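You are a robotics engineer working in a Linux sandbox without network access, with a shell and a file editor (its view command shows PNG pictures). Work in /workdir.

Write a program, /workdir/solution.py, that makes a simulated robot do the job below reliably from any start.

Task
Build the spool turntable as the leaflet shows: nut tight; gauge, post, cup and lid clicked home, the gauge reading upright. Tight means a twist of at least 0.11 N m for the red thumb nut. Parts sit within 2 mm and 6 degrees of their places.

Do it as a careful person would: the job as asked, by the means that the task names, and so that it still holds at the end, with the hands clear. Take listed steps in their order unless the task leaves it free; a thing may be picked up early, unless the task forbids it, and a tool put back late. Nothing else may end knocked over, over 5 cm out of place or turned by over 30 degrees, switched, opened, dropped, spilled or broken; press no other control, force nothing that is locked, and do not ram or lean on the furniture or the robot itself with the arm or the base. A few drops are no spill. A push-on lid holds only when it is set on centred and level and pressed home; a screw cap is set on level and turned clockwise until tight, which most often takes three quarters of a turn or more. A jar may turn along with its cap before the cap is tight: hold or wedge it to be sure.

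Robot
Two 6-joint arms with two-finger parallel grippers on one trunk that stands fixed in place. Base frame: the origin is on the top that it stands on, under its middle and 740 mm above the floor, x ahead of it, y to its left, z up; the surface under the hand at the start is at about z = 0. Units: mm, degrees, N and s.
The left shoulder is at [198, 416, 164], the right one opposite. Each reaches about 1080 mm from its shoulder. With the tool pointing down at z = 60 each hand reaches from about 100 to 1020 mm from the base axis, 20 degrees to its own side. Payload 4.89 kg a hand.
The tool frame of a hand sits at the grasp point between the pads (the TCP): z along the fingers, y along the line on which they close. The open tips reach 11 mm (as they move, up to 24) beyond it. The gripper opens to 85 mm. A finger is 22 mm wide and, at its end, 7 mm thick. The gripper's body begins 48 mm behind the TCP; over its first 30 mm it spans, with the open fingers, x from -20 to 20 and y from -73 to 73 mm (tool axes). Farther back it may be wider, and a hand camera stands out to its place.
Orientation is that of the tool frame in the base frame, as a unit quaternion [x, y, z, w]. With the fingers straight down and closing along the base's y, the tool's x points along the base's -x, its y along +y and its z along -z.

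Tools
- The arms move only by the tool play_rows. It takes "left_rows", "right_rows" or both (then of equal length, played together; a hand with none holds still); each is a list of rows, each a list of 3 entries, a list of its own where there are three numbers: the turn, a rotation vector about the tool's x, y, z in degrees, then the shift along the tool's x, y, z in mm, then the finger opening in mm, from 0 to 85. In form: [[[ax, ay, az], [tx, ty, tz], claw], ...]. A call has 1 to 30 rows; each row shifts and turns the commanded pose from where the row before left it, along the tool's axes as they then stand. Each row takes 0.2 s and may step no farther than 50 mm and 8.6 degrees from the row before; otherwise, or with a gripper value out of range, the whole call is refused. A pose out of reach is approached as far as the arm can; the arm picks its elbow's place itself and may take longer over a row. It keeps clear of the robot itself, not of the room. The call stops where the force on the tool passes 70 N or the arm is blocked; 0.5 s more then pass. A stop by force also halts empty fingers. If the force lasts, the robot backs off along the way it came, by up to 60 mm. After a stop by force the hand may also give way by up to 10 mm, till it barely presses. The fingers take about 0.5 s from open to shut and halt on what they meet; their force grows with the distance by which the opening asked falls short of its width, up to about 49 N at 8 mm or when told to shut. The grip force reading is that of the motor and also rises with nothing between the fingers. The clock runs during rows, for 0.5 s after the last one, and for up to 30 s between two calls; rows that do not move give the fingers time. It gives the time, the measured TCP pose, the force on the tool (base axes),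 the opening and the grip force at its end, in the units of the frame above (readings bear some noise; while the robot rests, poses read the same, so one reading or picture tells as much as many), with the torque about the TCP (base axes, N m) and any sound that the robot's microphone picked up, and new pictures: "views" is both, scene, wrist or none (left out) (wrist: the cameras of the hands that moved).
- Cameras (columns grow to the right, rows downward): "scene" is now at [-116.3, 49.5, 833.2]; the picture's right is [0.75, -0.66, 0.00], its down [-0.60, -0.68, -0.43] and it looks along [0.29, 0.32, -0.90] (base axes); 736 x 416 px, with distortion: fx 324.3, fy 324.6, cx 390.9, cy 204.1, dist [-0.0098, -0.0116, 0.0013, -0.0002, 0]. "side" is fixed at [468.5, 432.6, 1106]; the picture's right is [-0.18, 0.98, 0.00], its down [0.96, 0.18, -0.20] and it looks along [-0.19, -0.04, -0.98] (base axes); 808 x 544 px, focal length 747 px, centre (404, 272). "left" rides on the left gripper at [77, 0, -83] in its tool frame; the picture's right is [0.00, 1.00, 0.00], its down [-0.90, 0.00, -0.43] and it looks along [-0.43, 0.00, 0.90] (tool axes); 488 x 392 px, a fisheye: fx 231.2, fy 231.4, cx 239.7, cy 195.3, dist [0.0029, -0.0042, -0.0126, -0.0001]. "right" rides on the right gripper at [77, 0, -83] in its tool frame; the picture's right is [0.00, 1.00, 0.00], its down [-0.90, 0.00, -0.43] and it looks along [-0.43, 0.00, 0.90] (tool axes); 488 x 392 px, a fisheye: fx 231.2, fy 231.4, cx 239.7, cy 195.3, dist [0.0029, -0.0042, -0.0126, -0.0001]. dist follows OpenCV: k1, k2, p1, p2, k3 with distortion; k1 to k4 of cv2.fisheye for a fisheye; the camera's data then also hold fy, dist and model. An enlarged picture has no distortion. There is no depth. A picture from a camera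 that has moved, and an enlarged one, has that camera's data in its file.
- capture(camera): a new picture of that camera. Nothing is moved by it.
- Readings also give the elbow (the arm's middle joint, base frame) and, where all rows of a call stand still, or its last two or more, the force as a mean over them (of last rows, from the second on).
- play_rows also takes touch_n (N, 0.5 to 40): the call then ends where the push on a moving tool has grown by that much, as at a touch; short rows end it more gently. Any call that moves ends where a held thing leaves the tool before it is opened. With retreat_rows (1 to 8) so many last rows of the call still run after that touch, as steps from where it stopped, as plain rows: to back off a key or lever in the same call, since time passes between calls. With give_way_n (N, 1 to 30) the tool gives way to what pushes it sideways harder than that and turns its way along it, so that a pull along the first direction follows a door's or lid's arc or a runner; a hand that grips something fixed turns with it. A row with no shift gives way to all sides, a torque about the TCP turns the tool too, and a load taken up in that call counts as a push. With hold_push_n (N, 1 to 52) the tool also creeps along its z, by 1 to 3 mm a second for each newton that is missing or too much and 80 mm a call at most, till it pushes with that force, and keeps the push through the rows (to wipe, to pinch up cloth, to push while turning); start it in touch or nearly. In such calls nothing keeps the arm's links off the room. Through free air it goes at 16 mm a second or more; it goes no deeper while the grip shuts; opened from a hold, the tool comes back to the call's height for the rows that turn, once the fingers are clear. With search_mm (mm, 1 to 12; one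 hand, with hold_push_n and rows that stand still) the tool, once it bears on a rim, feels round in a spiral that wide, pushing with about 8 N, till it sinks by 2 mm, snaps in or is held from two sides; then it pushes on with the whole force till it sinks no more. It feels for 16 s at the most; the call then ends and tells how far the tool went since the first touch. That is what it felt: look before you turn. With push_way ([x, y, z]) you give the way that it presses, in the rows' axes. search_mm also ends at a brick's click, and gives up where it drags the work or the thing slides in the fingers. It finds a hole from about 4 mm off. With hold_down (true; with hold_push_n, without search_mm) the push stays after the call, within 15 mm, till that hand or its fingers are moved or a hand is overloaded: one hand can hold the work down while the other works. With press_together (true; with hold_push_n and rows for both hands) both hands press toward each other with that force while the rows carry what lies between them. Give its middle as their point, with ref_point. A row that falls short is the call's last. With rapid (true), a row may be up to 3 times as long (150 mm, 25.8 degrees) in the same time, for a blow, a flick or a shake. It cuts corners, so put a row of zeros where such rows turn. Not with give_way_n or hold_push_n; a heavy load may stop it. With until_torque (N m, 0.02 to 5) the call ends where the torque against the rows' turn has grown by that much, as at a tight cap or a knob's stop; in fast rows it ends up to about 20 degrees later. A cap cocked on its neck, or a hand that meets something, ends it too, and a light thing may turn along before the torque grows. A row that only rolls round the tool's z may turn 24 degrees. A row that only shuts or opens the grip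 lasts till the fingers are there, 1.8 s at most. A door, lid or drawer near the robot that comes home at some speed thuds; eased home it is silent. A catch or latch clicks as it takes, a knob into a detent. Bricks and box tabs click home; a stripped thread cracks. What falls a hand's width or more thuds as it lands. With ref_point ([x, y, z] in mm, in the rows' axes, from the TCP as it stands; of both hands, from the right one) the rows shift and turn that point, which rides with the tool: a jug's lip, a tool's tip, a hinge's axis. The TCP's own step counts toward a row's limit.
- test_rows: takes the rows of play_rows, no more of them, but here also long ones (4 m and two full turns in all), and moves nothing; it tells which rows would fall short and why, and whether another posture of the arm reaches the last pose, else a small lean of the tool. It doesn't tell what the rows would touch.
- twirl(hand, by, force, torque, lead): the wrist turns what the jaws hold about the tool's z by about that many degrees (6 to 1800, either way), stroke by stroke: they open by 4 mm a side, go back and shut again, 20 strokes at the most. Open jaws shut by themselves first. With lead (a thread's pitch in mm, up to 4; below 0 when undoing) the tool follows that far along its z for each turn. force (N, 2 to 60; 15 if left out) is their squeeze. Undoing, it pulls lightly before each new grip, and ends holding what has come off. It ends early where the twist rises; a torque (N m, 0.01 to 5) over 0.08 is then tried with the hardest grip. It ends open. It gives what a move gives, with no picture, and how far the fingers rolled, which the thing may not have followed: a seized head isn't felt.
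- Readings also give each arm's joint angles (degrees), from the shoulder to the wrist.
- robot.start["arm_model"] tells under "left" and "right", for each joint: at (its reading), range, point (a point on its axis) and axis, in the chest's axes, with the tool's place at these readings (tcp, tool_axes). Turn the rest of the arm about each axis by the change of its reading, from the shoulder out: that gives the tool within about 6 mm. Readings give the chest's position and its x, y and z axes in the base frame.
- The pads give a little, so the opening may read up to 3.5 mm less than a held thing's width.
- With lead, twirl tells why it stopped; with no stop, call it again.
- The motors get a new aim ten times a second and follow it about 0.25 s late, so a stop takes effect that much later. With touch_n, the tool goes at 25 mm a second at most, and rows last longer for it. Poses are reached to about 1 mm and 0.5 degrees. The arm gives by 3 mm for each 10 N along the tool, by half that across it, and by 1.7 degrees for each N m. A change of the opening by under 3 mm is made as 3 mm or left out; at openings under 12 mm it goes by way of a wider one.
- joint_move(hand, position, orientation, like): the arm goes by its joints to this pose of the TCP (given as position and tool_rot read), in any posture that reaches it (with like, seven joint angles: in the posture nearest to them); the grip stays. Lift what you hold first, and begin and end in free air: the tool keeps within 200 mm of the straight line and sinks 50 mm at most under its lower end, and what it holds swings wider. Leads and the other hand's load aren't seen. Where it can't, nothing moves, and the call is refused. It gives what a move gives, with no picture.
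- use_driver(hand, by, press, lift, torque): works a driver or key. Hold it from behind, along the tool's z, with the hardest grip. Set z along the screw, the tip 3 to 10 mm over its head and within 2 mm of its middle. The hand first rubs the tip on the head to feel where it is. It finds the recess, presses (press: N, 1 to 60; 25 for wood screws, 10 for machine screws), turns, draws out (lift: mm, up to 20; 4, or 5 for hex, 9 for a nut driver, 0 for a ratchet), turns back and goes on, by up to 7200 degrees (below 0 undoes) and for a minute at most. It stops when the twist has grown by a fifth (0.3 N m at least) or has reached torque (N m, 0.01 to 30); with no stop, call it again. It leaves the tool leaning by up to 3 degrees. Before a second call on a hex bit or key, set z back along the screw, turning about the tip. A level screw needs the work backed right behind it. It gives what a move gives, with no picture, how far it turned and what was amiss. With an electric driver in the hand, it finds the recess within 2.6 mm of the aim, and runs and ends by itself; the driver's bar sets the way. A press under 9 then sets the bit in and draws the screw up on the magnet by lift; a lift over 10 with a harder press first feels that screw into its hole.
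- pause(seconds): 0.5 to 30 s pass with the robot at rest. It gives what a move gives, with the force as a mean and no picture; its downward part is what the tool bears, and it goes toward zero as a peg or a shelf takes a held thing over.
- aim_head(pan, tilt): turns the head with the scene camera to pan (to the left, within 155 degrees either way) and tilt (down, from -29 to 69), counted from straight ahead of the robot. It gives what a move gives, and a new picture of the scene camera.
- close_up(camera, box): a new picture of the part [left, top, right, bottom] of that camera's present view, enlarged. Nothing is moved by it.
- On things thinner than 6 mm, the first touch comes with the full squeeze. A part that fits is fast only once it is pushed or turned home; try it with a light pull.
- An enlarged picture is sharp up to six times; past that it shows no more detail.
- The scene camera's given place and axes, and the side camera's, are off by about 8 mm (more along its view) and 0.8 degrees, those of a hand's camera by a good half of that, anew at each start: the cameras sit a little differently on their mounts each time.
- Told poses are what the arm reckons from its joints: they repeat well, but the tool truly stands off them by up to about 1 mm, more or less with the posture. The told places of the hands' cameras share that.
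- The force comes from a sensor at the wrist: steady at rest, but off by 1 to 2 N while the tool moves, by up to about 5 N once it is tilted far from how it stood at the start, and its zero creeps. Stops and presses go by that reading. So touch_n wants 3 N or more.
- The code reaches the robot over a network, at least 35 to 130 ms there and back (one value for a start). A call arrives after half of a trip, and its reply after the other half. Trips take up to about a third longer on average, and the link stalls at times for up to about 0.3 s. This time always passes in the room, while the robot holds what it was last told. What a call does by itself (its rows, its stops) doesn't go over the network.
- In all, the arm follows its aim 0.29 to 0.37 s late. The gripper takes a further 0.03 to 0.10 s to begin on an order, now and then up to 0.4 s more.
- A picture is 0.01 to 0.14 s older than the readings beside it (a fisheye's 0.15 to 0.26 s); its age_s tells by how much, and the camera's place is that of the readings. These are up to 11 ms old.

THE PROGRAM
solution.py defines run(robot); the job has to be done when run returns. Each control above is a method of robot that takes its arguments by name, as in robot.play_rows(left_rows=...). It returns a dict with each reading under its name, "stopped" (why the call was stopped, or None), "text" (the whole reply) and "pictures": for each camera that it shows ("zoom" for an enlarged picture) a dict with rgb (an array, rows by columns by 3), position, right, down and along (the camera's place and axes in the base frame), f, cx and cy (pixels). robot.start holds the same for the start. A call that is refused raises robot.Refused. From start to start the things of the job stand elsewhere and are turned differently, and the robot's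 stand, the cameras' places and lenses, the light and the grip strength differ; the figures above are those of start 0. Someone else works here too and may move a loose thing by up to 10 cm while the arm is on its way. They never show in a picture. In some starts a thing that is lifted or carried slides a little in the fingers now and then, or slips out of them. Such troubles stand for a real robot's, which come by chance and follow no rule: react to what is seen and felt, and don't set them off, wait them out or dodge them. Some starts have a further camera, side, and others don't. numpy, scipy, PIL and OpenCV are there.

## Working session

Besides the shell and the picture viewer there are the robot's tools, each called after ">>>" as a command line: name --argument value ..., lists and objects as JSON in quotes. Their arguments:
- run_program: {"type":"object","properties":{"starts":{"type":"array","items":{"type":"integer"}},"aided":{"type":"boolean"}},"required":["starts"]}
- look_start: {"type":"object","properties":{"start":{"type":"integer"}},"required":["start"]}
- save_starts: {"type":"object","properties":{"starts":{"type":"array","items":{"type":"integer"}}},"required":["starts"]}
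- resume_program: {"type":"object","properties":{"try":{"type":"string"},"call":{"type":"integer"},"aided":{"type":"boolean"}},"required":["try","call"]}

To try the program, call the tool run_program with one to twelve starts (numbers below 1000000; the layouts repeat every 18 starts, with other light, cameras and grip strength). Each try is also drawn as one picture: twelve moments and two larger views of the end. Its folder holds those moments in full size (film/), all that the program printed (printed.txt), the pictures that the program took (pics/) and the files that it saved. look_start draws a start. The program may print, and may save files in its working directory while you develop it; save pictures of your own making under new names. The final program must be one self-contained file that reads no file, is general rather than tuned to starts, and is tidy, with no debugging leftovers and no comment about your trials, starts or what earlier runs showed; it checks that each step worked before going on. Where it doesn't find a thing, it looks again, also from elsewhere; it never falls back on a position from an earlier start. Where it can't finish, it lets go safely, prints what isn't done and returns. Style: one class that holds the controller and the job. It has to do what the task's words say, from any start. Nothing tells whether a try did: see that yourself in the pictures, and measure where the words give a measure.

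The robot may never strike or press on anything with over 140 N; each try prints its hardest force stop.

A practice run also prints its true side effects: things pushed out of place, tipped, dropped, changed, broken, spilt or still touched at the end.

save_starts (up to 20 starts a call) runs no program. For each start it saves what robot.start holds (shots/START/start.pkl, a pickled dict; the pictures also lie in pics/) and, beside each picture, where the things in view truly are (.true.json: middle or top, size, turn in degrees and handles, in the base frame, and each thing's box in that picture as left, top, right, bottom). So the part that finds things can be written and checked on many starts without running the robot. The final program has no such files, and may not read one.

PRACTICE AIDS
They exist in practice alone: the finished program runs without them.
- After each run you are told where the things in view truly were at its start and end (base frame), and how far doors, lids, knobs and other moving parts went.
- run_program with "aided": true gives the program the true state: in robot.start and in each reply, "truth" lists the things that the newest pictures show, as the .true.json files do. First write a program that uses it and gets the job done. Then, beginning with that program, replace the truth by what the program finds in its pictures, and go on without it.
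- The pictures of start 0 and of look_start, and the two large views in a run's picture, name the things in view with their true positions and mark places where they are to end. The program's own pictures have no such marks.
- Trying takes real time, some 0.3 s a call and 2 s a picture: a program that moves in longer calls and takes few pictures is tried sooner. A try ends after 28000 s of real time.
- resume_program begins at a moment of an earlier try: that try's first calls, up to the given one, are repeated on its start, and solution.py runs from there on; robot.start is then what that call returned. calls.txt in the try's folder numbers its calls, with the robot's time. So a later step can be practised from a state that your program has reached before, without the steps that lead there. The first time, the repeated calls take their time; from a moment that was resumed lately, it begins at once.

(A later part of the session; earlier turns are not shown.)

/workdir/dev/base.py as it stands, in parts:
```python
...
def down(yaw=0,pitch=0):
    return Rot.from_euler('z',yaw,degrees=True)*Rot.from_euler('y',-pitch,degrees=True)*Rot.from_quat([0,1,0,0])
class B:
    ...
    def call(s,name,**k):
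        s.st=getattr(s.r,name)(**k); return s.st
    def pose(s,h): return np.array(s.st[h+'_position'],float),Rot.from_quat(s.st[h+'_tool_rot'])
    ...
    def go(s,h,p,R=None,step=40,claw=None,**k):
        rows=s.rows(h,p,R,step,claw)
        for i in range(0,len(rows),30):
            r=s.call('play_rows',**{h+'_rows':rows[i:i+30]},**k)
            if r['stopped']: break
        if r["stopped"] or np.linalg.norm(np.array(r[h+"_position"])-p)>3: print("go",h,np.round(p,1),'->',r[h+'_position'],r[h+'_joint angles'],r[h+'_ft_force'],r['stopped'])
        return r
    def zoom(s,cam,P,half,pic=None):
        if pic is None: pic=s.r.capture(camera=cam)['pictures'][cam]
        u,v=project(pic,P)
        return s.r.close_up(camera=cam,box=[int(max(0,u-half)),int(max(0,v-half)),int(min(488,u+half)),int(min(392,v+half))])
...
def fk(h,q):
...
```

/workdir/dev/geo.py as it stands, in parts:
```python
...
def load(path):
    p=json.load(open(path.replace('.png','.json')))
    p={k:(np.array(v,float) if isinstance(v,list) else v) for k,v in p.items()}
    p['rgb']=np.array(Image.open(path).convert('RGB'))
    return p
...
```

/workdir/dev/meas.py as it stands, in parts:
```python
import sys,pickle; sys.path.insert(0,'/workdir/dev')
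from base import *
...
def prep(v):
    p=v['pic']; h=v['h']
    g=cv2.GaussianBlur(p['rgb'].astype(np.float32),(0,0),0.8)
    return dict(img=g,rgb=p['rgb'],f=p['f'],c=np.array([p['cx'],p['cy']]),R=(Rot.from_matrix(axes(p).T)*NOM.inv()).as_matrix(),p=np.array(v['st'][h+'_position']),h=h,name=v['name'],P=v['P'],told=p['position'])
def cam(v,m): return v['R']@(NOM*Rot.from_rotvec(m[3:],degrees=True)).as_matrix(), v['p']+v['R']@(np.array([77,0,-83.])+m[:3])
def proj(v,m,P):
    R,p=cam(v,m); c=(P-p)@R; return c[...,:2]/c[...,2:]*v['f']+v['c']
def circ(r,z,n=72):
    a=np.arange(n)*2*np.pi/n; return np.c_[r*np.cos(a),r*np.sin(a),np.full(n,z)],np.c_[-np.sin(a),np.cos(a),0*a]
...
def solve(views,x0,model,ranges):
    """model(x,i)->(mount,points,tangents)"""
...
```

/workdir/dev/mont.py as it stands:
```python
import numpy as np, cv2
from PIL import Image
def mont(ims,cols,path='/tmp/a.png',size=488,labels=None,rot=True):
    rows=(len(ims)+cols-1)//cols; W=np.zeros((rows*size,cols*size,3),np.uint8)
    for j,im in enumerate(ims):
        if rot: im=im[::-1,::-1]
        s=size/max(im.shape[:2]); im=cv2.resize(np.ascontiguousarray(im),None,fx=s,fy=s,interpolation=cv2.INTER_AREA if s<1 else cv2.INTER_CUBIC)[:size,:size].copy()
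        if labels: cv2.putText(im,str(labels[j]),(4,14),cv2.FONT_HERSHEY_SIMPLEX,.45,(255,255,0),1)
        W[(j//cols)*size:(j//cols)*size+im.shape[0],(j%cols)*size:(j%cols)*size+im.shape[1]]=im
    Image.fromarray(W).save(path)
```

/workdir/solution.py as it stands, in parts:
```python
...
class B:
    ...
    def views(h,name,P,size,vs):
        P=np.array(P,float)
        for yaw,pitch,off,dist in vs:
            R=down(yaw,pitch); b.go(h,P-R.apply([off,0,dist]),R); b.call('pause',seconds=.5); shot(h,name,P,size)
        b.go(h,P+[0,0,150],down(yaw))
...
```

```bash
cd /workdir; cat > dev/dims.py <<'E'
import sys; sys.path.insert(0,'/workdir/dev')
from meas import *
from scipy.ndimage import maximum_filter
V=[prep(v) for v in pickle.load(open('/workdir/runs/012_start0/views.pkl','rb'))]
def joint(groups,m0):
    vs=[V[i] for idx,_,_ in groups for i in idx]; gi=[k for k,(idx,_,_) in enumerate(groups) for i in idx]
    x0=list(m0); st=[]
    for idx,cs,xy in groups: st.append(len(x0)); x0+=list(xy)+list(np.ravel(cs))
    def model(x,i):
        s=st[gi[i]]; PT=[circ(x[s+2+2*k],x[s+3+2*k]) for k in range(len(groups[gi[i]][1]))]
        return x[:6],np.vstack([a for a,b in PT])+[x[s],x[s+1],0],np.vstack([b for a,b in PT])
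    x,r=solve(vs,x0,model,[2,1.5,1,.6,.5]); print(x,r); return x[:6]
M={'left':joint([([0,1,2,3],[(50,6)],[221.2,766.8]),([4,5,6],[(49.6,4),(5.2,15)],[270.3,618]),([7,8,9,10],[(12.5,40)],[458,822])],[1.4,-.5,-2.1,-.14,.3,.14]),
 'right':joint([([45,46,47,48],[(54.7,4.8),(5.2,19)],[191.4,222.4]),([19,20,21,22],[(49.8,44.3)],[483.6,94.7])],[2.6,-3.3,-9,0,.1,.3])}
def locate(idx,cs,xy,rg=(3,2,1.5,1,.6)):
    vs=[V[i] for i in idx]; m=M[vs[0]['h']]
    def model(x,i):
        PT=[circ(*c) if len(x)==2 else circ(x[2+2*k],x[3+2*k]) for k,c in enumerate(cs)]
        return m,np.vstack([a for a,b in PT])+[x[0],x[1],0],np.vstack([b for a,b in PT])
    x,r=solve(vs[:1],xy,model,rg[:3]); x,r=solve(vs,np.r_[x,np.ravel(cs)],model,rg[1:]); print(vs[0]['name'],x,r); return x[:2]
def unroll(i,xy,R,H,s):
    v=V[i]; m=M[v['h']]; c=cam(v,m)[1]; d=np.r_[xy-c[:2],0]; d/=np.linalg.norm(d); u=np.array([d[1],-d[0],0])
    rr,zz=np.meshgrid(np.arange(-R,R,1/s),np.arange(H+8,-8,-1/s)); P=np.r_[xy,0]+rr[...,None]*u+zz[...,None]*[0,0,1]
    uv=proj(v,m,P).astype('f4'); im=cv2.remap(v['rgb'],uv[...,0],uv[...,1],cv2.INTER_CUBIC)
    im=np.clip(im*(200/np.percentile(im,99)),0,255).astype('u1')
    for z in range(0,int(H+8),2):
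        y=int((H+8-z)*s); cv2.line(im,(0,y),(14 if z%10==0 else 7,y),(255,255,0))
        if z%10==0: cv2.putText(im,str(z),(15,y+4),0,.35,(255,255,0))
    return im
def vote(idx,xy,R,H,top=14):
    rr,zz=np.meshgrid(np.arange(1,R+2,.1),np.arange(-1,H+2,.1)); out=[]
    for i in idx:
        v=V[i]; m=M[v['h']]; g=np.sqrt(v['img']); gx=cv2.Sobel(g,-1,1,0); gy=cv2.Sobel(g,-1,0,1); S=0
        for a in np.arange(48)*np.pi/24:
            P=np.stack([xy[0]+rr*np.cos(a),xy[1]+rr*np.sin(a),zz],-1); uv=proj(v,m,P); t=proj(v,m,P+[-.1*np.sin(a),.1*np.cos(a),0])-uv; t/=np.linalg.norm(t,axis=-1,keepdims=True); uv=uv.astype('f4')
            X=cv2.remap(gx,uv[...,0],uv[...,1],1); Y=cv2.remap(gy,uv[...,0],uv[...,1],1)
            e=np.linalg.norm(-X*t[...,1:]+Y*t[...,:1],axis=-1); o=np.linalg.norm(X*t[...,:1]+Y*t[...,1:],axis=-1); e=np.maximum(e-3*o,0); S=S+e/(e+1.5)/48
        out.append(S)
    S=np.mean(out,0); k=np.argwhere((S==maximum_filter(S,7))); k=sorted(k,key=lambda k:-S[tuple(k)])[:top]
    print('   ',' '.join(f'({rr[tuple(j)]:.1f},{zz[tuple(j)]:.1f}):{S[tuple(j)]:.2f}' for j in k))
if __name__=='__main__':
  ims=[]
  for idx,cs,xy,R,H in [([0,1,2,3],[(50,6)],[221.2,766.8],50,15),([4,5,6],[(49.6,4)],[270.3,618],50,15),([7,8,9,10],[(12.7,40)],[458,822],14,40),([13,14,15],[(5,50)],[315.4,443.7],6,62),
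    ([19,20,21,22],[(50,44)],[483.6,94.7],50,44),([23,24],[(10.7,18)],[382,150],12,18),([25,26,27,28],[(7.8,37)],[379,221],9,47),([29,30,31,32],[(14.7,21)],[329,186],16,24),
    ([33,34,35,36],[(10.3,13)],[280,80],12,14),([37,38,39,40],[(14.7,13)],[220,121],17,15),([41,42,43,44],[(20.5,16)],[215,31],23,18),([45,46,47,48],[(54.7,4.8)],[191.4,222.4],55,20)]:
    xy=locate(idx,cs,xy,(5,2,1.5,1,.6)); vote(idx,xy,R,H,10); ims.append(unroll(idx[-1],xy,max(R+4,H/2+8),H,480/2/max(R+4,H/2+8)))
  mont(ims,4,size=480,rot=False)
E
python3 dev/dims.py
```

```text
[  1.55  -1.09  -1.67  -0.21   0.51   0.02 221.24 766.8   49.88   5.7  269.91 618.26  49.76   2.41   5.21  13.67 458.52 822.31  12.95  38.46] [0.11, 0.069, 0.096, 0.021, 0.059, 0.067, 0.044, 0.102, 0.079, 0.021, 0.039]
[  2.52  -3.42  -8.58   0.04   0.13   0.38 191.37 222.41  54.66   4.75   5.19  19.09 483.32  94.88  49.67  44.14] [0.039, 0.065, 0.075, 0.086, 0.095, 0.248, 0.075, 0.053]
cage [221.24 766.8   49.88   5.7 ] [0.112, 0.077, 0.094, 0.021]
    (15.4,14.2):0.91 (49.9,5.7):0.87 (19.8,13.7):0.59 (15.3,0.4):0.56 (14.8,10.8):0.45 (20.4,6.4):0.44 (16.0,10.6):0.42 (16.5,3.9):0.34 (16.4,3.1):0.34 (19.5,16.5):0.30
race [269.89 618.29  49.76   2.38] [0.065, 0.06, 0.04]
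    (5.2,13.6):0.95 (49.8,2.4):0.92 (50.5,-0.2):0.72 (4.9,6.9):0.70 (14.9,13.5):0.69 (5.1,16.6):0.64 (5.3,11.2):0.63 (48.5,7.2):0.63 (4.8,8.4):0.63 (5.0,4.0):0.63
pod [458.51 822.31  12.95  38.46] [0.102, 0.08, 0.023, 0.047]
    (13.0,38.5):0.77 (11.7,39.6):0.45 (13.2,35.2):0.41 (12.8,40.2):0.34 (13.0,1.0):0.32 (12.6,41.6):0.31 (13.3,34.2):0.30 (12.7,-0.1):0.27 (13.4,33.0):0.26 (13.6,31.3):0.24
stud [316.09 444.38   4.51  49.37] [0.093, 0.082, 0.221]
    (4.5,49.5):0.59 (4.6,51.0):0.56 (4.5,52.3):0.51 (3.5,50.4):0.49 (4.6,47.2):0.47 (3.6,48.4):0.47 (4.7,45.2):0.47 (4.6,46.7):0.46 (5.3,41.2):0.46 (4.4,53.8):0.46
spool [483.34  94.88  49.67  44.13] [0.108, 0.243, 0.077, 0.061]
    (49.6,44.1):0.74 (25.9,42.9):0.72 (27.9,44.4):0.66 (27.9,42.5):0.43 (28.6,39.0):0.36 (28.3,39.9):0.36 (26.6,0.7):0.33 (25.8,3.2):0.33 (26.1,2.4):0.33 (26.3,1.6):0.33
felt [382.63 150.25  10.99  16.97] [0.016, 0.044]
    (11.0,17.1):0.82 (9.9,17.9):0.63 (10.9,18.6):0.55 (11.1,14.6):0.47 (11.1,15.4):0.47 (11.2,12.9):0.46 (11.2,13.6):0.46 (11.3,12.2):0.45 (12.0,1.0):0.45 (12.0,1.7):0.45
post [378.49 221.05   7.99  37.79] [0.331, 0.056, 0.145, 0.041]
    (8.0,37.9):0.62 (5.0,46.0):0.58 (3.8,47.2):0.45 (8.0,1.4):0.35 (7.8,40.6):0.34 (7.6,47.0):0.28 (7.6,45.3):0.27 (4.9,38.0):0.27 (7.7,44.3):0.24 (7.7,43.0):0.24
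cup [329.94 187.12  14.94  21.  ] [0.181, 0.031, 0.022, 0.081]
    (15.0,21.0):0.86 (11.3,20.4):0.74 (12.4,21.3):0.72 (11.5,13.3):0.48 (11.1,18.6):0.44 (15.2,13.9):0.38 (12.5,19.5):0.37 (15.2,18.4):0.37 (11.3,23.1):0.36 (14.9,0.7):0.35
nut [279.8   80.27  11.01  12.85] [0.182, 0.289, 0.113, 0.059]
    (3.0,13.0):0.94 (3.9,12.9):0.86 (10.6,13.2):0.72 (11.1,0.5):0.40 (11.6,1.2):0.39 (2.9,15.6):0.38 (2.9,10.2):0.37 (11.5,1.8):0.35 (11.5,2.4):0.35 (4.2,15.9):0.33
lid [220.83 119.1   14.68  13.35] [0.19, 0.398, 0.124, 0.311]
    (14.2,14.4):0.57 (14.7,13.5):0.52 (15.5,1.4):0.30 (15.6,0.8):0.30 (15.2,0.6):0.30 (14.9,9.1):0.25 (15.0,7.5):0.24 (15.2,5.8):0.23 (15.1,6.5):0.22 (16.2,3.7):0.19
gauge [217.31  31.11  20.92  16.36] [0.292, 0.054, 0.041, 0.178]
    (20.9,16.2):0.84 (19.9,17.2):0.58 (20.5,19.3):0.36 (21.0,1.4):0.31 (21.2,12.8):0.31 (22.0,4.9):0.31 (22.1,5.8):0.30 (22.4,2.2):0.30 (21.2,11.1):0.30 (21.9,4.3):0.30
platter [191.39 222.43  54.68   4.74] [0.081, 0.099, 0.098, 0.095]
    (5.2,19.1):0.93 (54.7,4.8):0.78 (23.4,19.1):0.66 (25.4,17.3):0.61 (24.5,15.9):0.47 (25.4,5.3):0.43 (24.5,13.9):0.40 (24.5,13.2):0.40 (24.3,21.8):0.34 (26.6,9.6):0.33
```

View /tmp/a.png

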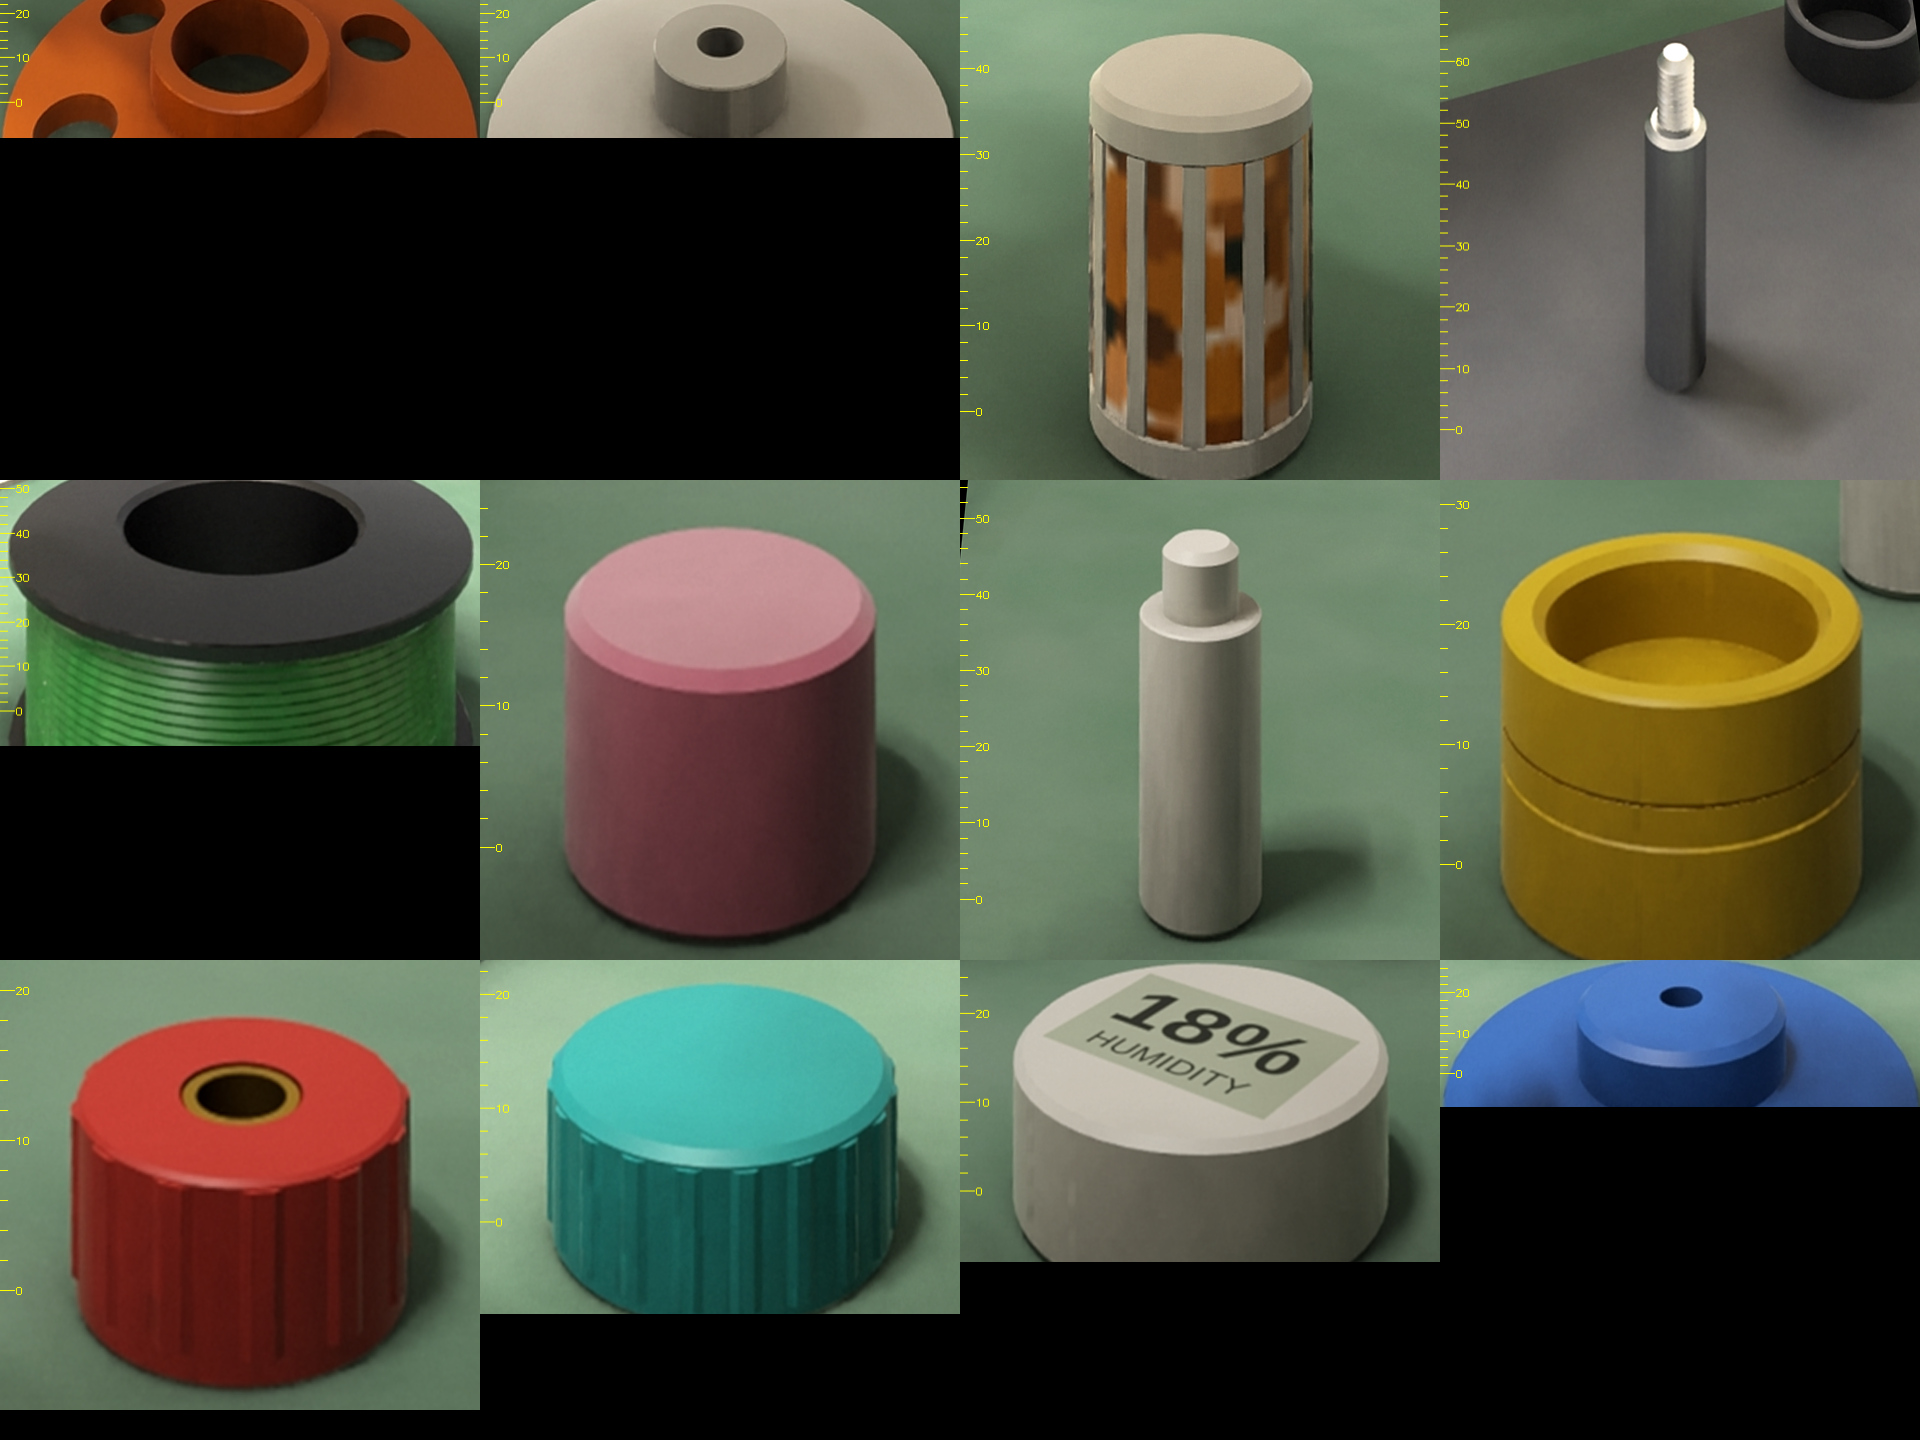

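```bash
cd /workdir; cat dev/base.py > solution.py; cat >> solution.py <<'E'
import pickle
def run(robot):
    b=B(robot); out=[]
    def shot(h,name,P,size):
        p,R=b.pose(h); 
        pic=dict(robot.start['pictures'][h]); R0=Rot.from_quat(robot.start[h+'_tool_rot']); T=(R*R0.inv())
        pic['position']=p+T.apply(pic['position']-robot.start[h+'_position'])
        for k in('right','down','along'): pic[k]=T.apply(pic[k])
        half=max(41,231*size/np.linalg.norm(pic['position']-P)*1.15)
        r=b.zoom(h,P,half,pic); out.append(dict(h=h,name=name,P=P,pic=r['pictures']['zoom'],st={k:v for k,v in b.st.items() if k not in('pictures',)}))
    def views(h,name,P,size,vs):
        P=np.array(P,float)
        for yaw,pitch,off,dist in vs:
            R=down(yaw,pitch); b.go(h,P-R.apply([off,0,dist]),R); b.call('pause',seconds=.5); shot(h,name,P,size)
        b.go(h,P+[0,0,150],down(yaw))
    b.go('left',[330,750,250],down(0))
    views('left','tray',[406,663,10],85,[(20,0,77,130),(20,0,0,130),(120,20,0,130)])
    views('left','ball',[421,712,13],22,[(40,45,0,70),(100,0,0,60),(40,0,77,60)])
    b.go('left',[330,750,300],down(30))
    for q in ([-130,-20,0,110,90,90,0],[-168,-20,0,110,90,90,0]):
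        p,R,_=fk('left',q)
        r=b.call('joint_move',hand='left',position=p.tolist(),orientation=Rot.from_matrix(R).as_quat().tolist(),like=q)
    def site(x,y,z):
        t=robot.capture(camera='side')['truth'][0]; a=np.radians(t['yaw']); return [t['centre'][0]+x*np.cos(a)-y*np.sin(a),t['centre'][1]+x*np.sin(a)+y*np.cos(a),z]
    views('right','gring',site(77,-39,12),32,[(70,0,0,70),(150,0,0,80),(70,35,0,90),(0,0,0,90)])
    views('right','socket',site(82,39,14),22,[(70,0,0,70),(150,0,0,80),(70,35,0,90),(0,0,0,90)])
    views('right','gring',site(77,-39,12),32,[(70,0,0,70),(150,0,0,80),(70,35,0,90),(0,0,0,90)])
    views('right','base',site(0,0,10),135,[(70,15,0,180),(160,0,0,130),(0,0,0,130),(70,35,0,150)])
    views('right','podB',site(-92,52,12),30,[(70,35,0,110),(70,25,0,130)])
    views('right','stud',site(-25,0,40),30,[(70,45,0,110),(110,25,0,70)])
    print(site(0,0,0))
    b.go('right',[330,-20,80],down(0))
    for w in (85,70,50,42,30,22,16,10,0):
        b.go('right',[330,-20,40],down(0),claw=w); b.call('pause',seconds=.5); shot('right','fingers',np.array([330,-20,40.]),70)
        r=b.go('right',[330,-20,0],down(0),step=2,touch_n=4); r=b.call('pause',seconds=.5); print(w,r['right_width'],r['right_position'],r['right_mean force'])
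        b.go('right',[330,-20,40],down(0))
    pickle.dump(out,open('views.pkl','wb'))
    print(r['text'])
E
```

```text
(no output)
```

>>> run_program --starts '[0]' --aided true

```text
start 0: the program ran to its end; ended at 199 s after 152 calls; force stops 0; side effects: none; picture: runs/013_start0/film.png
truly, at the start (base frame, mm): turntable base middle [312.0, 419.0, 31.0], turned -98.0 degrees; race disc middle [270.0, 618.0, 7.0], turned -88.0 degrees; ball cage middle [221.0, 767.0, 7.0], turned -84.0 degrees; spool platter middle [191.0, 222.0, 10.0], turned -85.0 degrees; sample spool middle [484.0, 95.0, 22.0], turned -75.0 degrees; steel ball middle [375.0, 704.0, 13.0], turned -79.0 degrees; steel ball middle [384.0, 658.0, 13.0], turned -79.0 degrees; steel ball middle [393.0, 613.0, 13.0], turned -79.0 degrees; steel ball middle [421.0, 712.0, 13.0], turned -79.0 degrees; steel ball middle [429.0, 667.0, 13.0], turned -79.0 degrees; steel ball middle [438.0, 622.0, 13.0], turned -79.0 degrees; felt plug middle [382.0, 150.0, 9.0], turned -109.0 degrees; desiccant pod middle [310.0, 719.0, 20.0], turned -82.0 degrees; desiccant pod middle [458.0, 822.0, 20.0], turned -83.0 degrees; red thumb nut middle [280.0, 80.0, 7.0], turned -100.0 degrees; wiper post middle [379.0, 221.0, 24.0], turned -108.0 degrees
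truly, at the end (base frame, mm): turntable base middle [312.0, 419.0, 31.0], turned -98.0 degrees; race disc middle [270.0, 618.0, 7.0], turned -88.0 degrees; ball cage middle [221.0, 767.0, 7.0], turned -84.0 degrees; spool platter middle [191.0, 222.0, 10.0], turned -85.0 degrees; sample spool middle [484.0, 95.0, 22.0], turned -75.0 degrees; steel ball middle [375.0, 704.0, 13.0], turned -79.0 degrees; steel ball middle [384.0, 658.0, 13.0], turned -79.0 degrees; steel ball middle [393.0, 613.0, 13.0], turned -79.0 degrees; steel ball middle [421.0, 712.0, 13.0], turned -79.0 degrees; steel ball middle [429.0, 667.0, 13.0], turned -79.0 degrees; steel ball middle [438.0, 622.0, 13.0], turned -79.0 degrees; felt plug middle [382.0, 150.0, 9.0], turned -109.0 degrees; desiccant pod middle [310.0, 719.0, 20.0], turned -82.0 degrees; desiccant pod middle [458.0, 822.0, 20.0], turned -83.0 degrees; red thumb nut middle [280.0, 80.0, 7.0], turned -100.0 degrees; wiper post middle [379.0, 221.0, 24.0], turned -108.0 degrees
 the row's line, as far along as the tool got
42 42.0 [329.8, -20.3, 22.4] [0.17, -0.04, 0.24]
go right [330 -20   0] -> [329.9, -20.0, 23.7] [39.9, 16.2, 0.0, 125.1, 141.3, 90.0, 39.4] [0.0, -0.6, 0.5] stopped in row 10 (right hand): the force on the tool changed by as much as was asked; the commanded pose now lies on the row's line, as far along as the tool got
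30 30.0 [329.9, -20.0, 23.7] [0.15, -0.32, 0.22]
go right [330 -20   0] -> [330.2, -19.8, 24.2] [39.9, 16.2, 0.0, 125.0, 141.2, 90.0, 40.0] [-0.1, -0.3, 0.5] stopped in row 10 (right hand): the force on the tool changed by as much as was asked; the commanded pose now lies on the row's line, as far along as the tool got
22 22.1 [330.2, -19.8, 24.2] [-0.09, -0.36, 0.56]
go right [330 -20   0] -> [330.5, -20.5, 24.4] [39.7, 16.0, 0.0, 125.4, 141.8, 89.9, 39.3] [0.5, -0.1, 0.4] stopped in row 10 (right hand): the force on the tool changed by as much as was asked; the commanded pose now lies on the row's line, as far along as the tool got
16 16.3 [330.5, -20.5, 24.4] [0.28, -0.09, 0.02]
go right [330 -20   0] -> [330.7, -19.6, 24.6] [39.9, 16.2, 0.0, 124.9, 141.1, 90.0, 39.9] [-0.1, -0.5, 0.5] stopped in row 10 (right hand): the force on the tool changed by as much as was asked; the commanded pose now lies on the row's line, as far along as the tool got
10 10.1 [330.7, -19.6, 24.6] [0.02, -0.42, 0.27]
go right [330 -20   0] -> [330.3, -19.6, 24.1] [39.8, 16.2, 0.0, 125.3, 141.8, 89.9, 39.4] [0.8, -0.2, 0.6] stopped in row 11 (right hand): the force on the tool changed by as much as was asked; the commanded pose now lies on the row's line, as far along as the tool got
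0 0.0 [330.3, -19.6, 24.1] [0.51, -0.48, 0.19]
time_s: 197.4
left_position: [-251.6, 623.2, 322.0]
left_tool_rot: [0.995, -0.104, 0.0, -0.001]
left_ft_force: [0.1, -0.2, 0.3]
left_mean force: [0.17, -0.18, 0.21]
left_wrist_torque: [0.05, 0.01, 0.02]
left_width: 85.2
left_gripper_force: 0.1
left_joint angles: [-168.1, -20.0, 0.0, 109.9, 90.0, 89.9, 0.0]
left_elbow: [202.8, 397.0, 562.9]
right_position: [330.3, -19.6, 24.1]
right_tool_rot: [-0.004, 1.0, 0.003, 0.003]
right_ft_force: [0.5, -0.8, 0.3]
right_mean force: [0.51, -0.48, 0.19]
right_wrist_torque: [0.12, 0.06, 0.01]
right_width: 0.0
right_gripper_force: 36.6
right_joint angles: [39.8, 16.1, 0.0, 125.3, 141.9, 89.9, 39.4]
right_elbow: [146.1, -338.9, 571.9]
chest position: [-0.1, 0.1, 164.1]
chest axes: [[1.0, 0.0, 0.0], [0.0, 1.0, 0.0], [0.0, 0.0, 1.0]]
head pan, tilt: [48.6, 64.4]
```

```bash
cd /workdir; d=$(ls -d runs/* | tail -1); python3 - $d <<'E'
import sys,pickle; sys.path.insert(0,'dev')
from mont import *
V=pickle.load(open(sys.argv[1]+'/views.pkl','rb'))
mont([v['pic']['rgb'] for v in V],7,size=240,labels=[f"{i} {v['name']}" for i,v in enumerate(V)])
E
```

```text
(no output)
```

View /tmp/a.png

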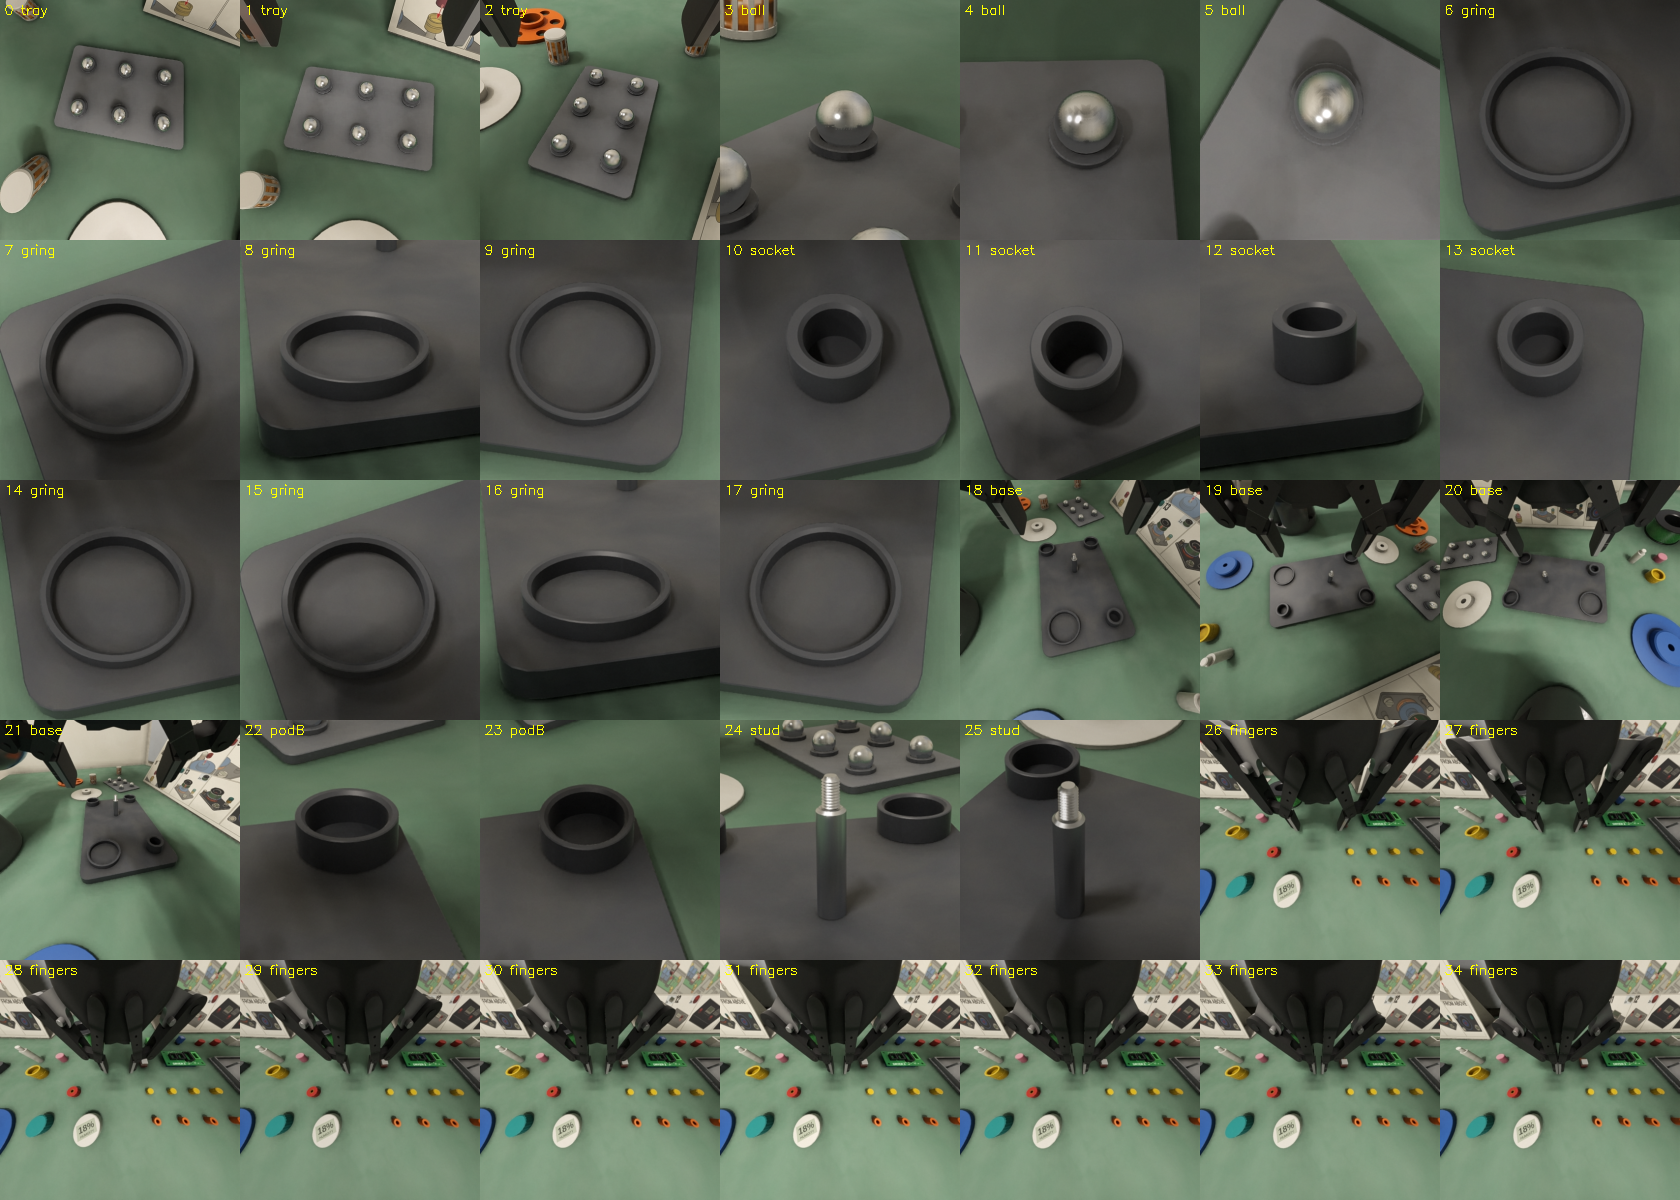

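```bash
cd /workdir; grep -E "^[0-9]+ [0-9]" runs/013_start0/printed.txt; python3 - <<'E' 2>&1 | tail -n +3
import sys; sys.path.insert(0,'/workdir/dev')
import dims; from dims import *
old=list(V)
V[:]=[prep(v) for v in pickle.load(open('/workdir/runs/013_start0/views.pkl','rb'))]
a=np.radians(-98); Rm=np.array([[np.cos(a),-np.sin(a)],[np.sin(a),np.cos(a)]]); c=np.array([312,419.])
def ortho(v,z,ctr,Rm,hx,hy,s):
    X,Y=np.meshgrid(np.arange(-hx,hx,1/s),np.arange(hy,-hy,-1/s)); P=np.stack([X,Y],-1)@Rm.T+ctr
    uv=proj(v,M[v['h']],np.dstack([P,np.full(X.shape,z)])).astype('f4'); im=cv2.remap(v['rgb'],uv[...,0],uv[...,1],cv2.INTER_CUBIC); return np.clip(im*1.7,0,255).astype('u1')
for idx,cs,xy,R,H in [([6,7,8,9],[(22,15)],c+Rm@[76,-40],27,20),([10,11,12,13],[(8.3,22)],c+Rm@[82,40],14,26),([22,23],[(13.6,20)],c+Rm@[-92,52],19,24),([24,25],[(5,50)],[316,444.2],6,64)]:
    xy=locate(idx,cs,xy,(3,2,1.5,1,.6)); print(xy,(xy-c)@Rm); vote(idx,xy,R,H,10)
ims=[ortho(V[19],10,c,Rm,120,80,4),ortho(V[20],20,c,Rm,120,80,4)]
a=np.radians(-79); R2=np.array([[np.cos(a),-np.sin(a)],[np.sin(a),np.cos(a)]]); a=np.radians(-84); R3=np.array([[np.cos(a),-np.sin(a)],[np.sin(a),np.cos(a)]])
ims+=[ortho(V[0],5,[406.6,662.7],R2,120,80,4),ortho(old[0],5.7,[221.24,766.8],R3,120,80,4)]
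Image.fromarray(np.vstack([np.hstack(ims[:2]),np.hstack(ims[2:])])).save('/tmp/a.png')
E
```

```text
85 85.2 [330.4, -19.6, 11.2] [-0.04, -0.31, 0.67]
70 70.1 [329.9, -20.8, 16.4] [-0.09, -0.13, 0.25]
50 49.9 [329.0, -19.7, 21.0] [-0.01, -0.51, 0.36]
42 42.0 [329.8, -20.3, 22.4] [0.17, -0.04, 0.24]
30 30.0 [329.9, -20.0, 23.7] [0.15, -0.32, 0.22]
22 22.1 [330.2, -19.8, 24.2] [-0.09, -0.36, 0.56]
16 16.3 [330.5, -20.5, 24.4] [0.28, -0.09, 0.02]
10 10.1 [330.7, -19.6, 24.6] [0.02, -0.42, 0.27]
0 0.0 [330.3, -19.6, 24.1] [0.51, -0.48, 0.19]
gring [265.29 349.82  23.17  14.41] [0.199, 0.206, 0.303, 0.157]
[265.29 349.82] [ 75.01 -36.62]
    (21.3,17.6):0.58 (22.5,19.1):0.53 (21.8,16.8):0.52 (24.4,18.5):0.50 (20.6,13.0):0.45 (22.0,10.6):0.43 (23.9,16.3):0.40 (24.6,12.1):0.39 (23.2,14.2):0.39 (20.0,14.4):0.38
socket [339.75 334.3    9.1   23.11] [0.219, 0.212, 0.137, 0.363]
[339.75 334.3 ] [80.02 39.27]
    (10.3,26.8):0.28 (6.4,27.5):0.27 (7.6,27.9):0.23 (8.7,26.7):0.22 (6.9,26.3):0.22 (8.5,27.2):0.21 (9.1,24.6):0.20 (8.9,23.7):0.20 (5.9,24.8):0.18 (7.1,18.8):0.17
podB [374.89 502.87  13.42  22.69] [0.032, 0.025]
[374.89 502.87] [-91.81  50.61]
    (13.3,22.8):0.82 (16.6,23.6):0.73 (14.6,24.0):0.63 (14.5,21.7):0.50 (15.2,24.6):0.49 (15.5,10.4):0.36 (16.4,11.6):0.32 (12.7,20.7):0.25 (13.0,12.3):0.24 (13.8,25.5):0.24
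stud [315.49 444.18   4.98  50.22] [0.08, 0.038]
[315.49 444.18] [-25.42  -0.05]
    (1.8,62.2):0.66 (5.0,50.2):0.65 (4.0,51.3):0.47 (3.1,50.6):0.35 (3.1,49.1):0.33 (5.0,12.0):0.31 (2.9,60.6):0.31 (1.3,51.0):0.29 (2.4,48.9):0.29 (2.4,51.3):0.29
```

View /tmp/a.png

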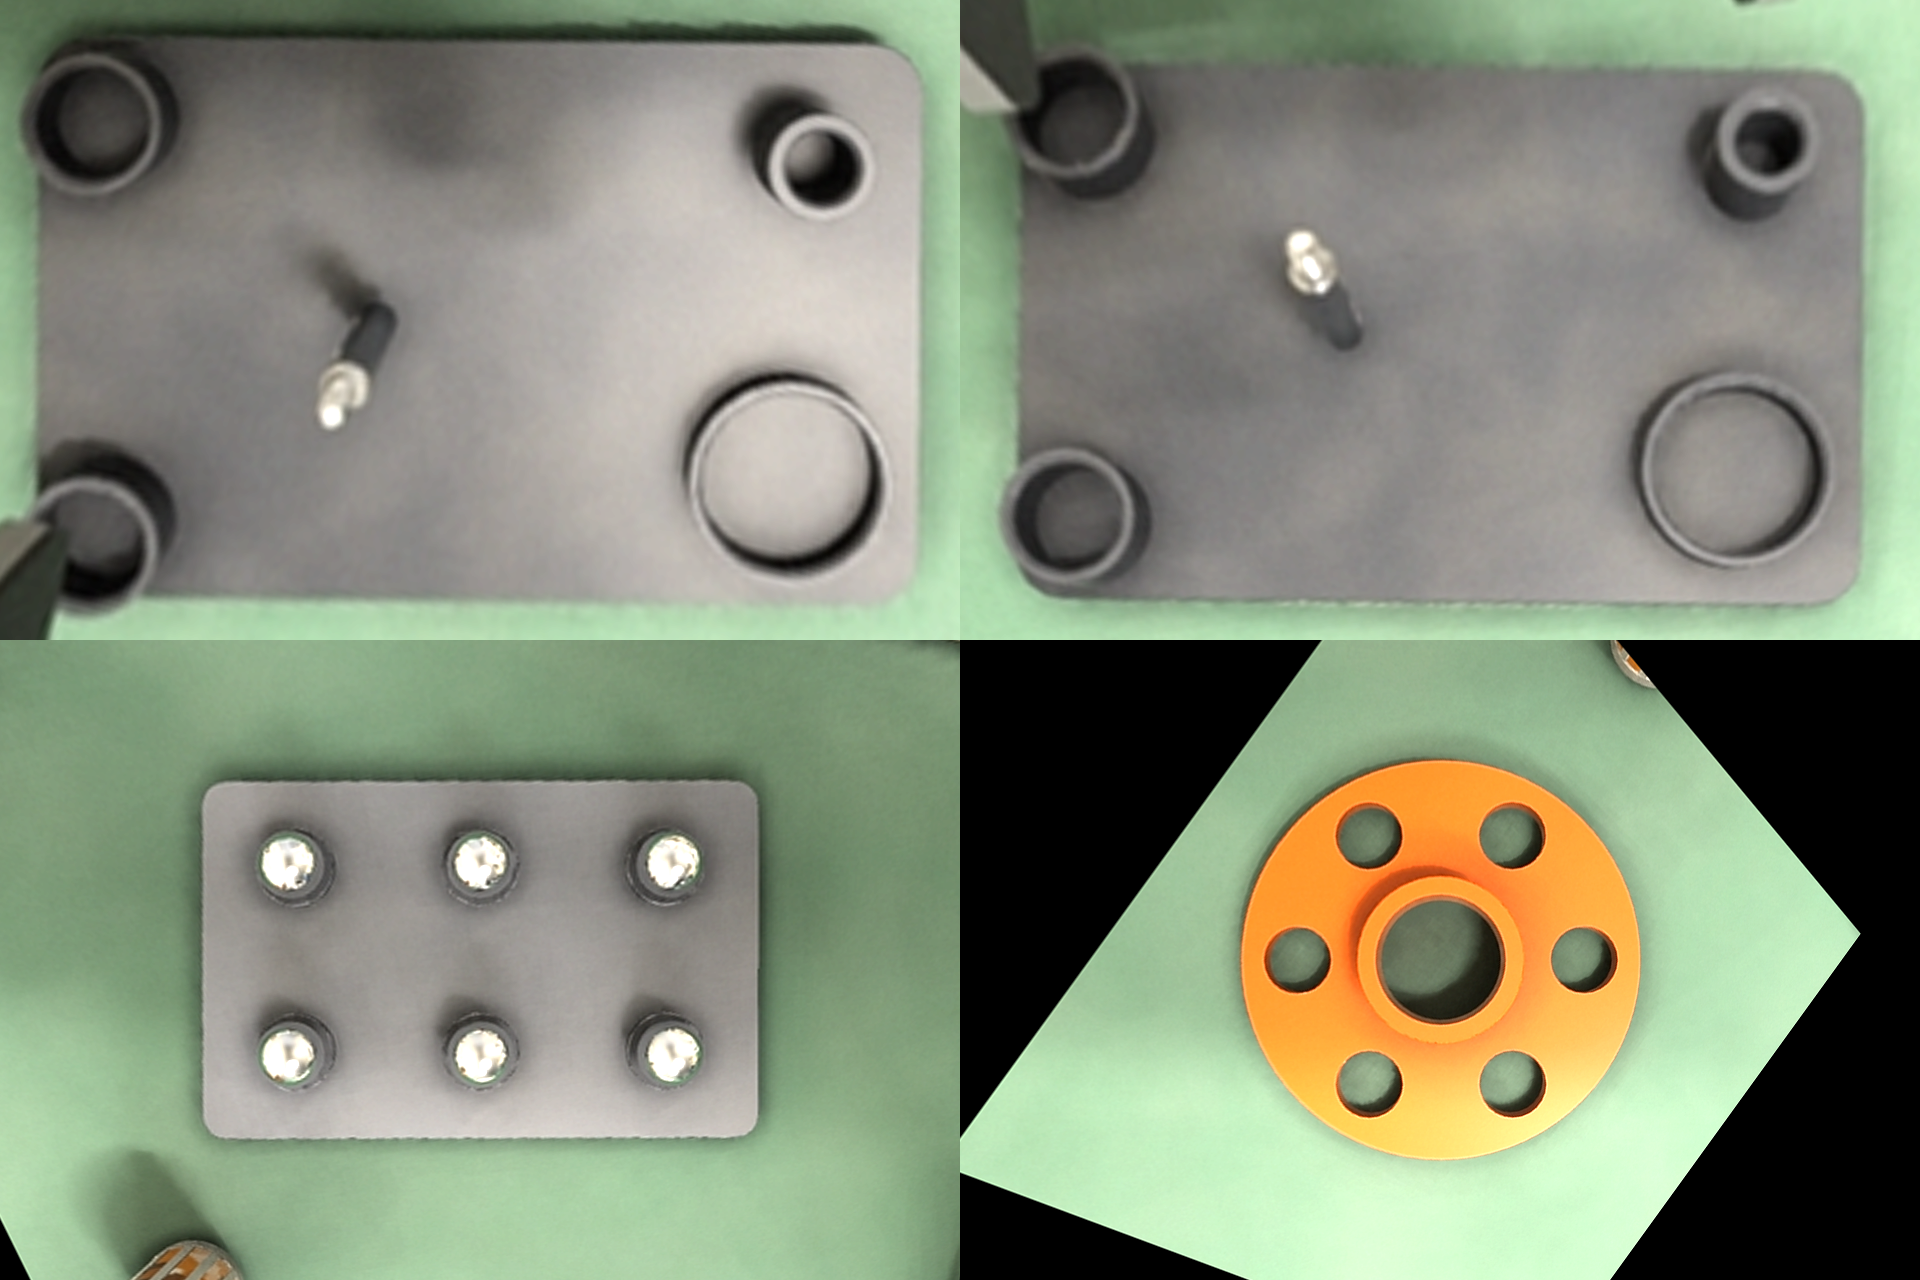

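```bash
cd /workdir; python3 - <<'E' 2>&1 | tail -n +3
import sys; sys.path.insert(0,'/workdir/dev')
import dims; from dims import *
old=list(V)
V[:]=[prep(v) for v in pickle.load(open('/workdir/runs/013_start0/views.pkl','rb'))]
a=np.radians(-98); Rm=np.array([[np.cos(a),-np.sin(a)],[np.sin(a),np.cos(a)]]); c=np.array([312,419.])
for idx,cs,xy,R,H in [([6,7,8,9],[(21.3,17.6),(24.4,18.5)],c+Rm@[76,-38],27,22),([10,11,12,13],[(8.3,26.5),(12,27.5)],c+Rm@[82,38],14,30)]:
    xy=locate(idx,cs,xy,(1.2,1.2,1,.6,.5)); print(xy,(xy-c)@Rm); vote(idx,xy,R,H,8)
def rrect(hx,hy,z,n=20):
    s=np.linspace(-.85,.85,n); o=np.ones(n)
    P=np.vstack([np.c_[s*hx,o*hy],np.c_[s*hx,-o*hy],np.c_[o*hx,s*hy],np.c_[-o*hx,s*hy]]); T=np.repeat([[1,0,0],[1,0,0],[0,1,0],[0,1,0]],n,0)
    return np.c_[P,np.full(4*n,z)],T
vs=[V[i] for i in (18,19,20,21,6,7,9,10,11,13,22,23,24,25)]
def model(x,i):
    def at(c,x,y): return c[0]+[x,y,0],c[1]
    PT=[rrect(110,70,x[3]),at(circ(21.3,17.7),x[4],x[5]),at(circ(8.3,26.7),x[6],x[7]),at(circ(13.35,22.8),x[8],x[9]),at(circ(13.35,22.8),x[8],-x[9]),at(circ(5,50.2,24),x[10],0)]
    R=Rot.from_euler('z',x[2],degrees=True); return M['right'],R.apply(np.vstack([a for a,b in PT]))+[x[0],x[1],0],R.apply(np.vstack([b for a,b in PT]))
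print(solve(vs,[312,419,-98,11.5,76,-38,82,38,-92,51,-25],model,[1.5,1.2,1,.8,.6]))
from PIL import Image
ims=[unroll(12,c+Rm@[82,38],24,28,10),unroll(24,[315.49,444.18],24,64,7),unroll(3,[420.6,712.3],24,22,10)]
mont(ims,3,size=520,rot=False)
E
```

```text
gring [265.2  349.65  21.73  17.03  24.39  18.68] [0.085, 0.13, 0.191, 0.064]
[265.2  349.65] [ 75.19 -36.69]
    (21.2,18.0):0.63 (22.5,19.3):0.58 (24.4,18.6):0.53 (21.7,16.9):0.53 (20.6,13.2):0.42 (21.2,12.3):0.41 (23.9,16.5):0.40 (21.9,10.7):0.40
socket [338.66 331.88   8.71  28.13  11.85  27.26] [0.191, 0.233, 0.15, 0.209]
[338.66 331.88] [82.56 38.53]
    (5.8,28.9):0.22 (5.3,29.9):0.21 (9.0,28.6):0.19 (4.6,27.8):0.19 (9.2,29.1):0.18 (8.7,28.0):0.18 (10.6,29.8):0.18 (9.7,30.6):0.17
(array([311.99, 419.75, -98.44,  11.35,  76.16, -35.93,  82.15,  38.67, -90.54,  49.97, -24.63]), [0.296, 0.406, 0.285, 0.451, 0.071, 0.235, 0.066, 0.167, 0.363, 0.163, 0.21, 0.322, 0.134, 0.024])
```

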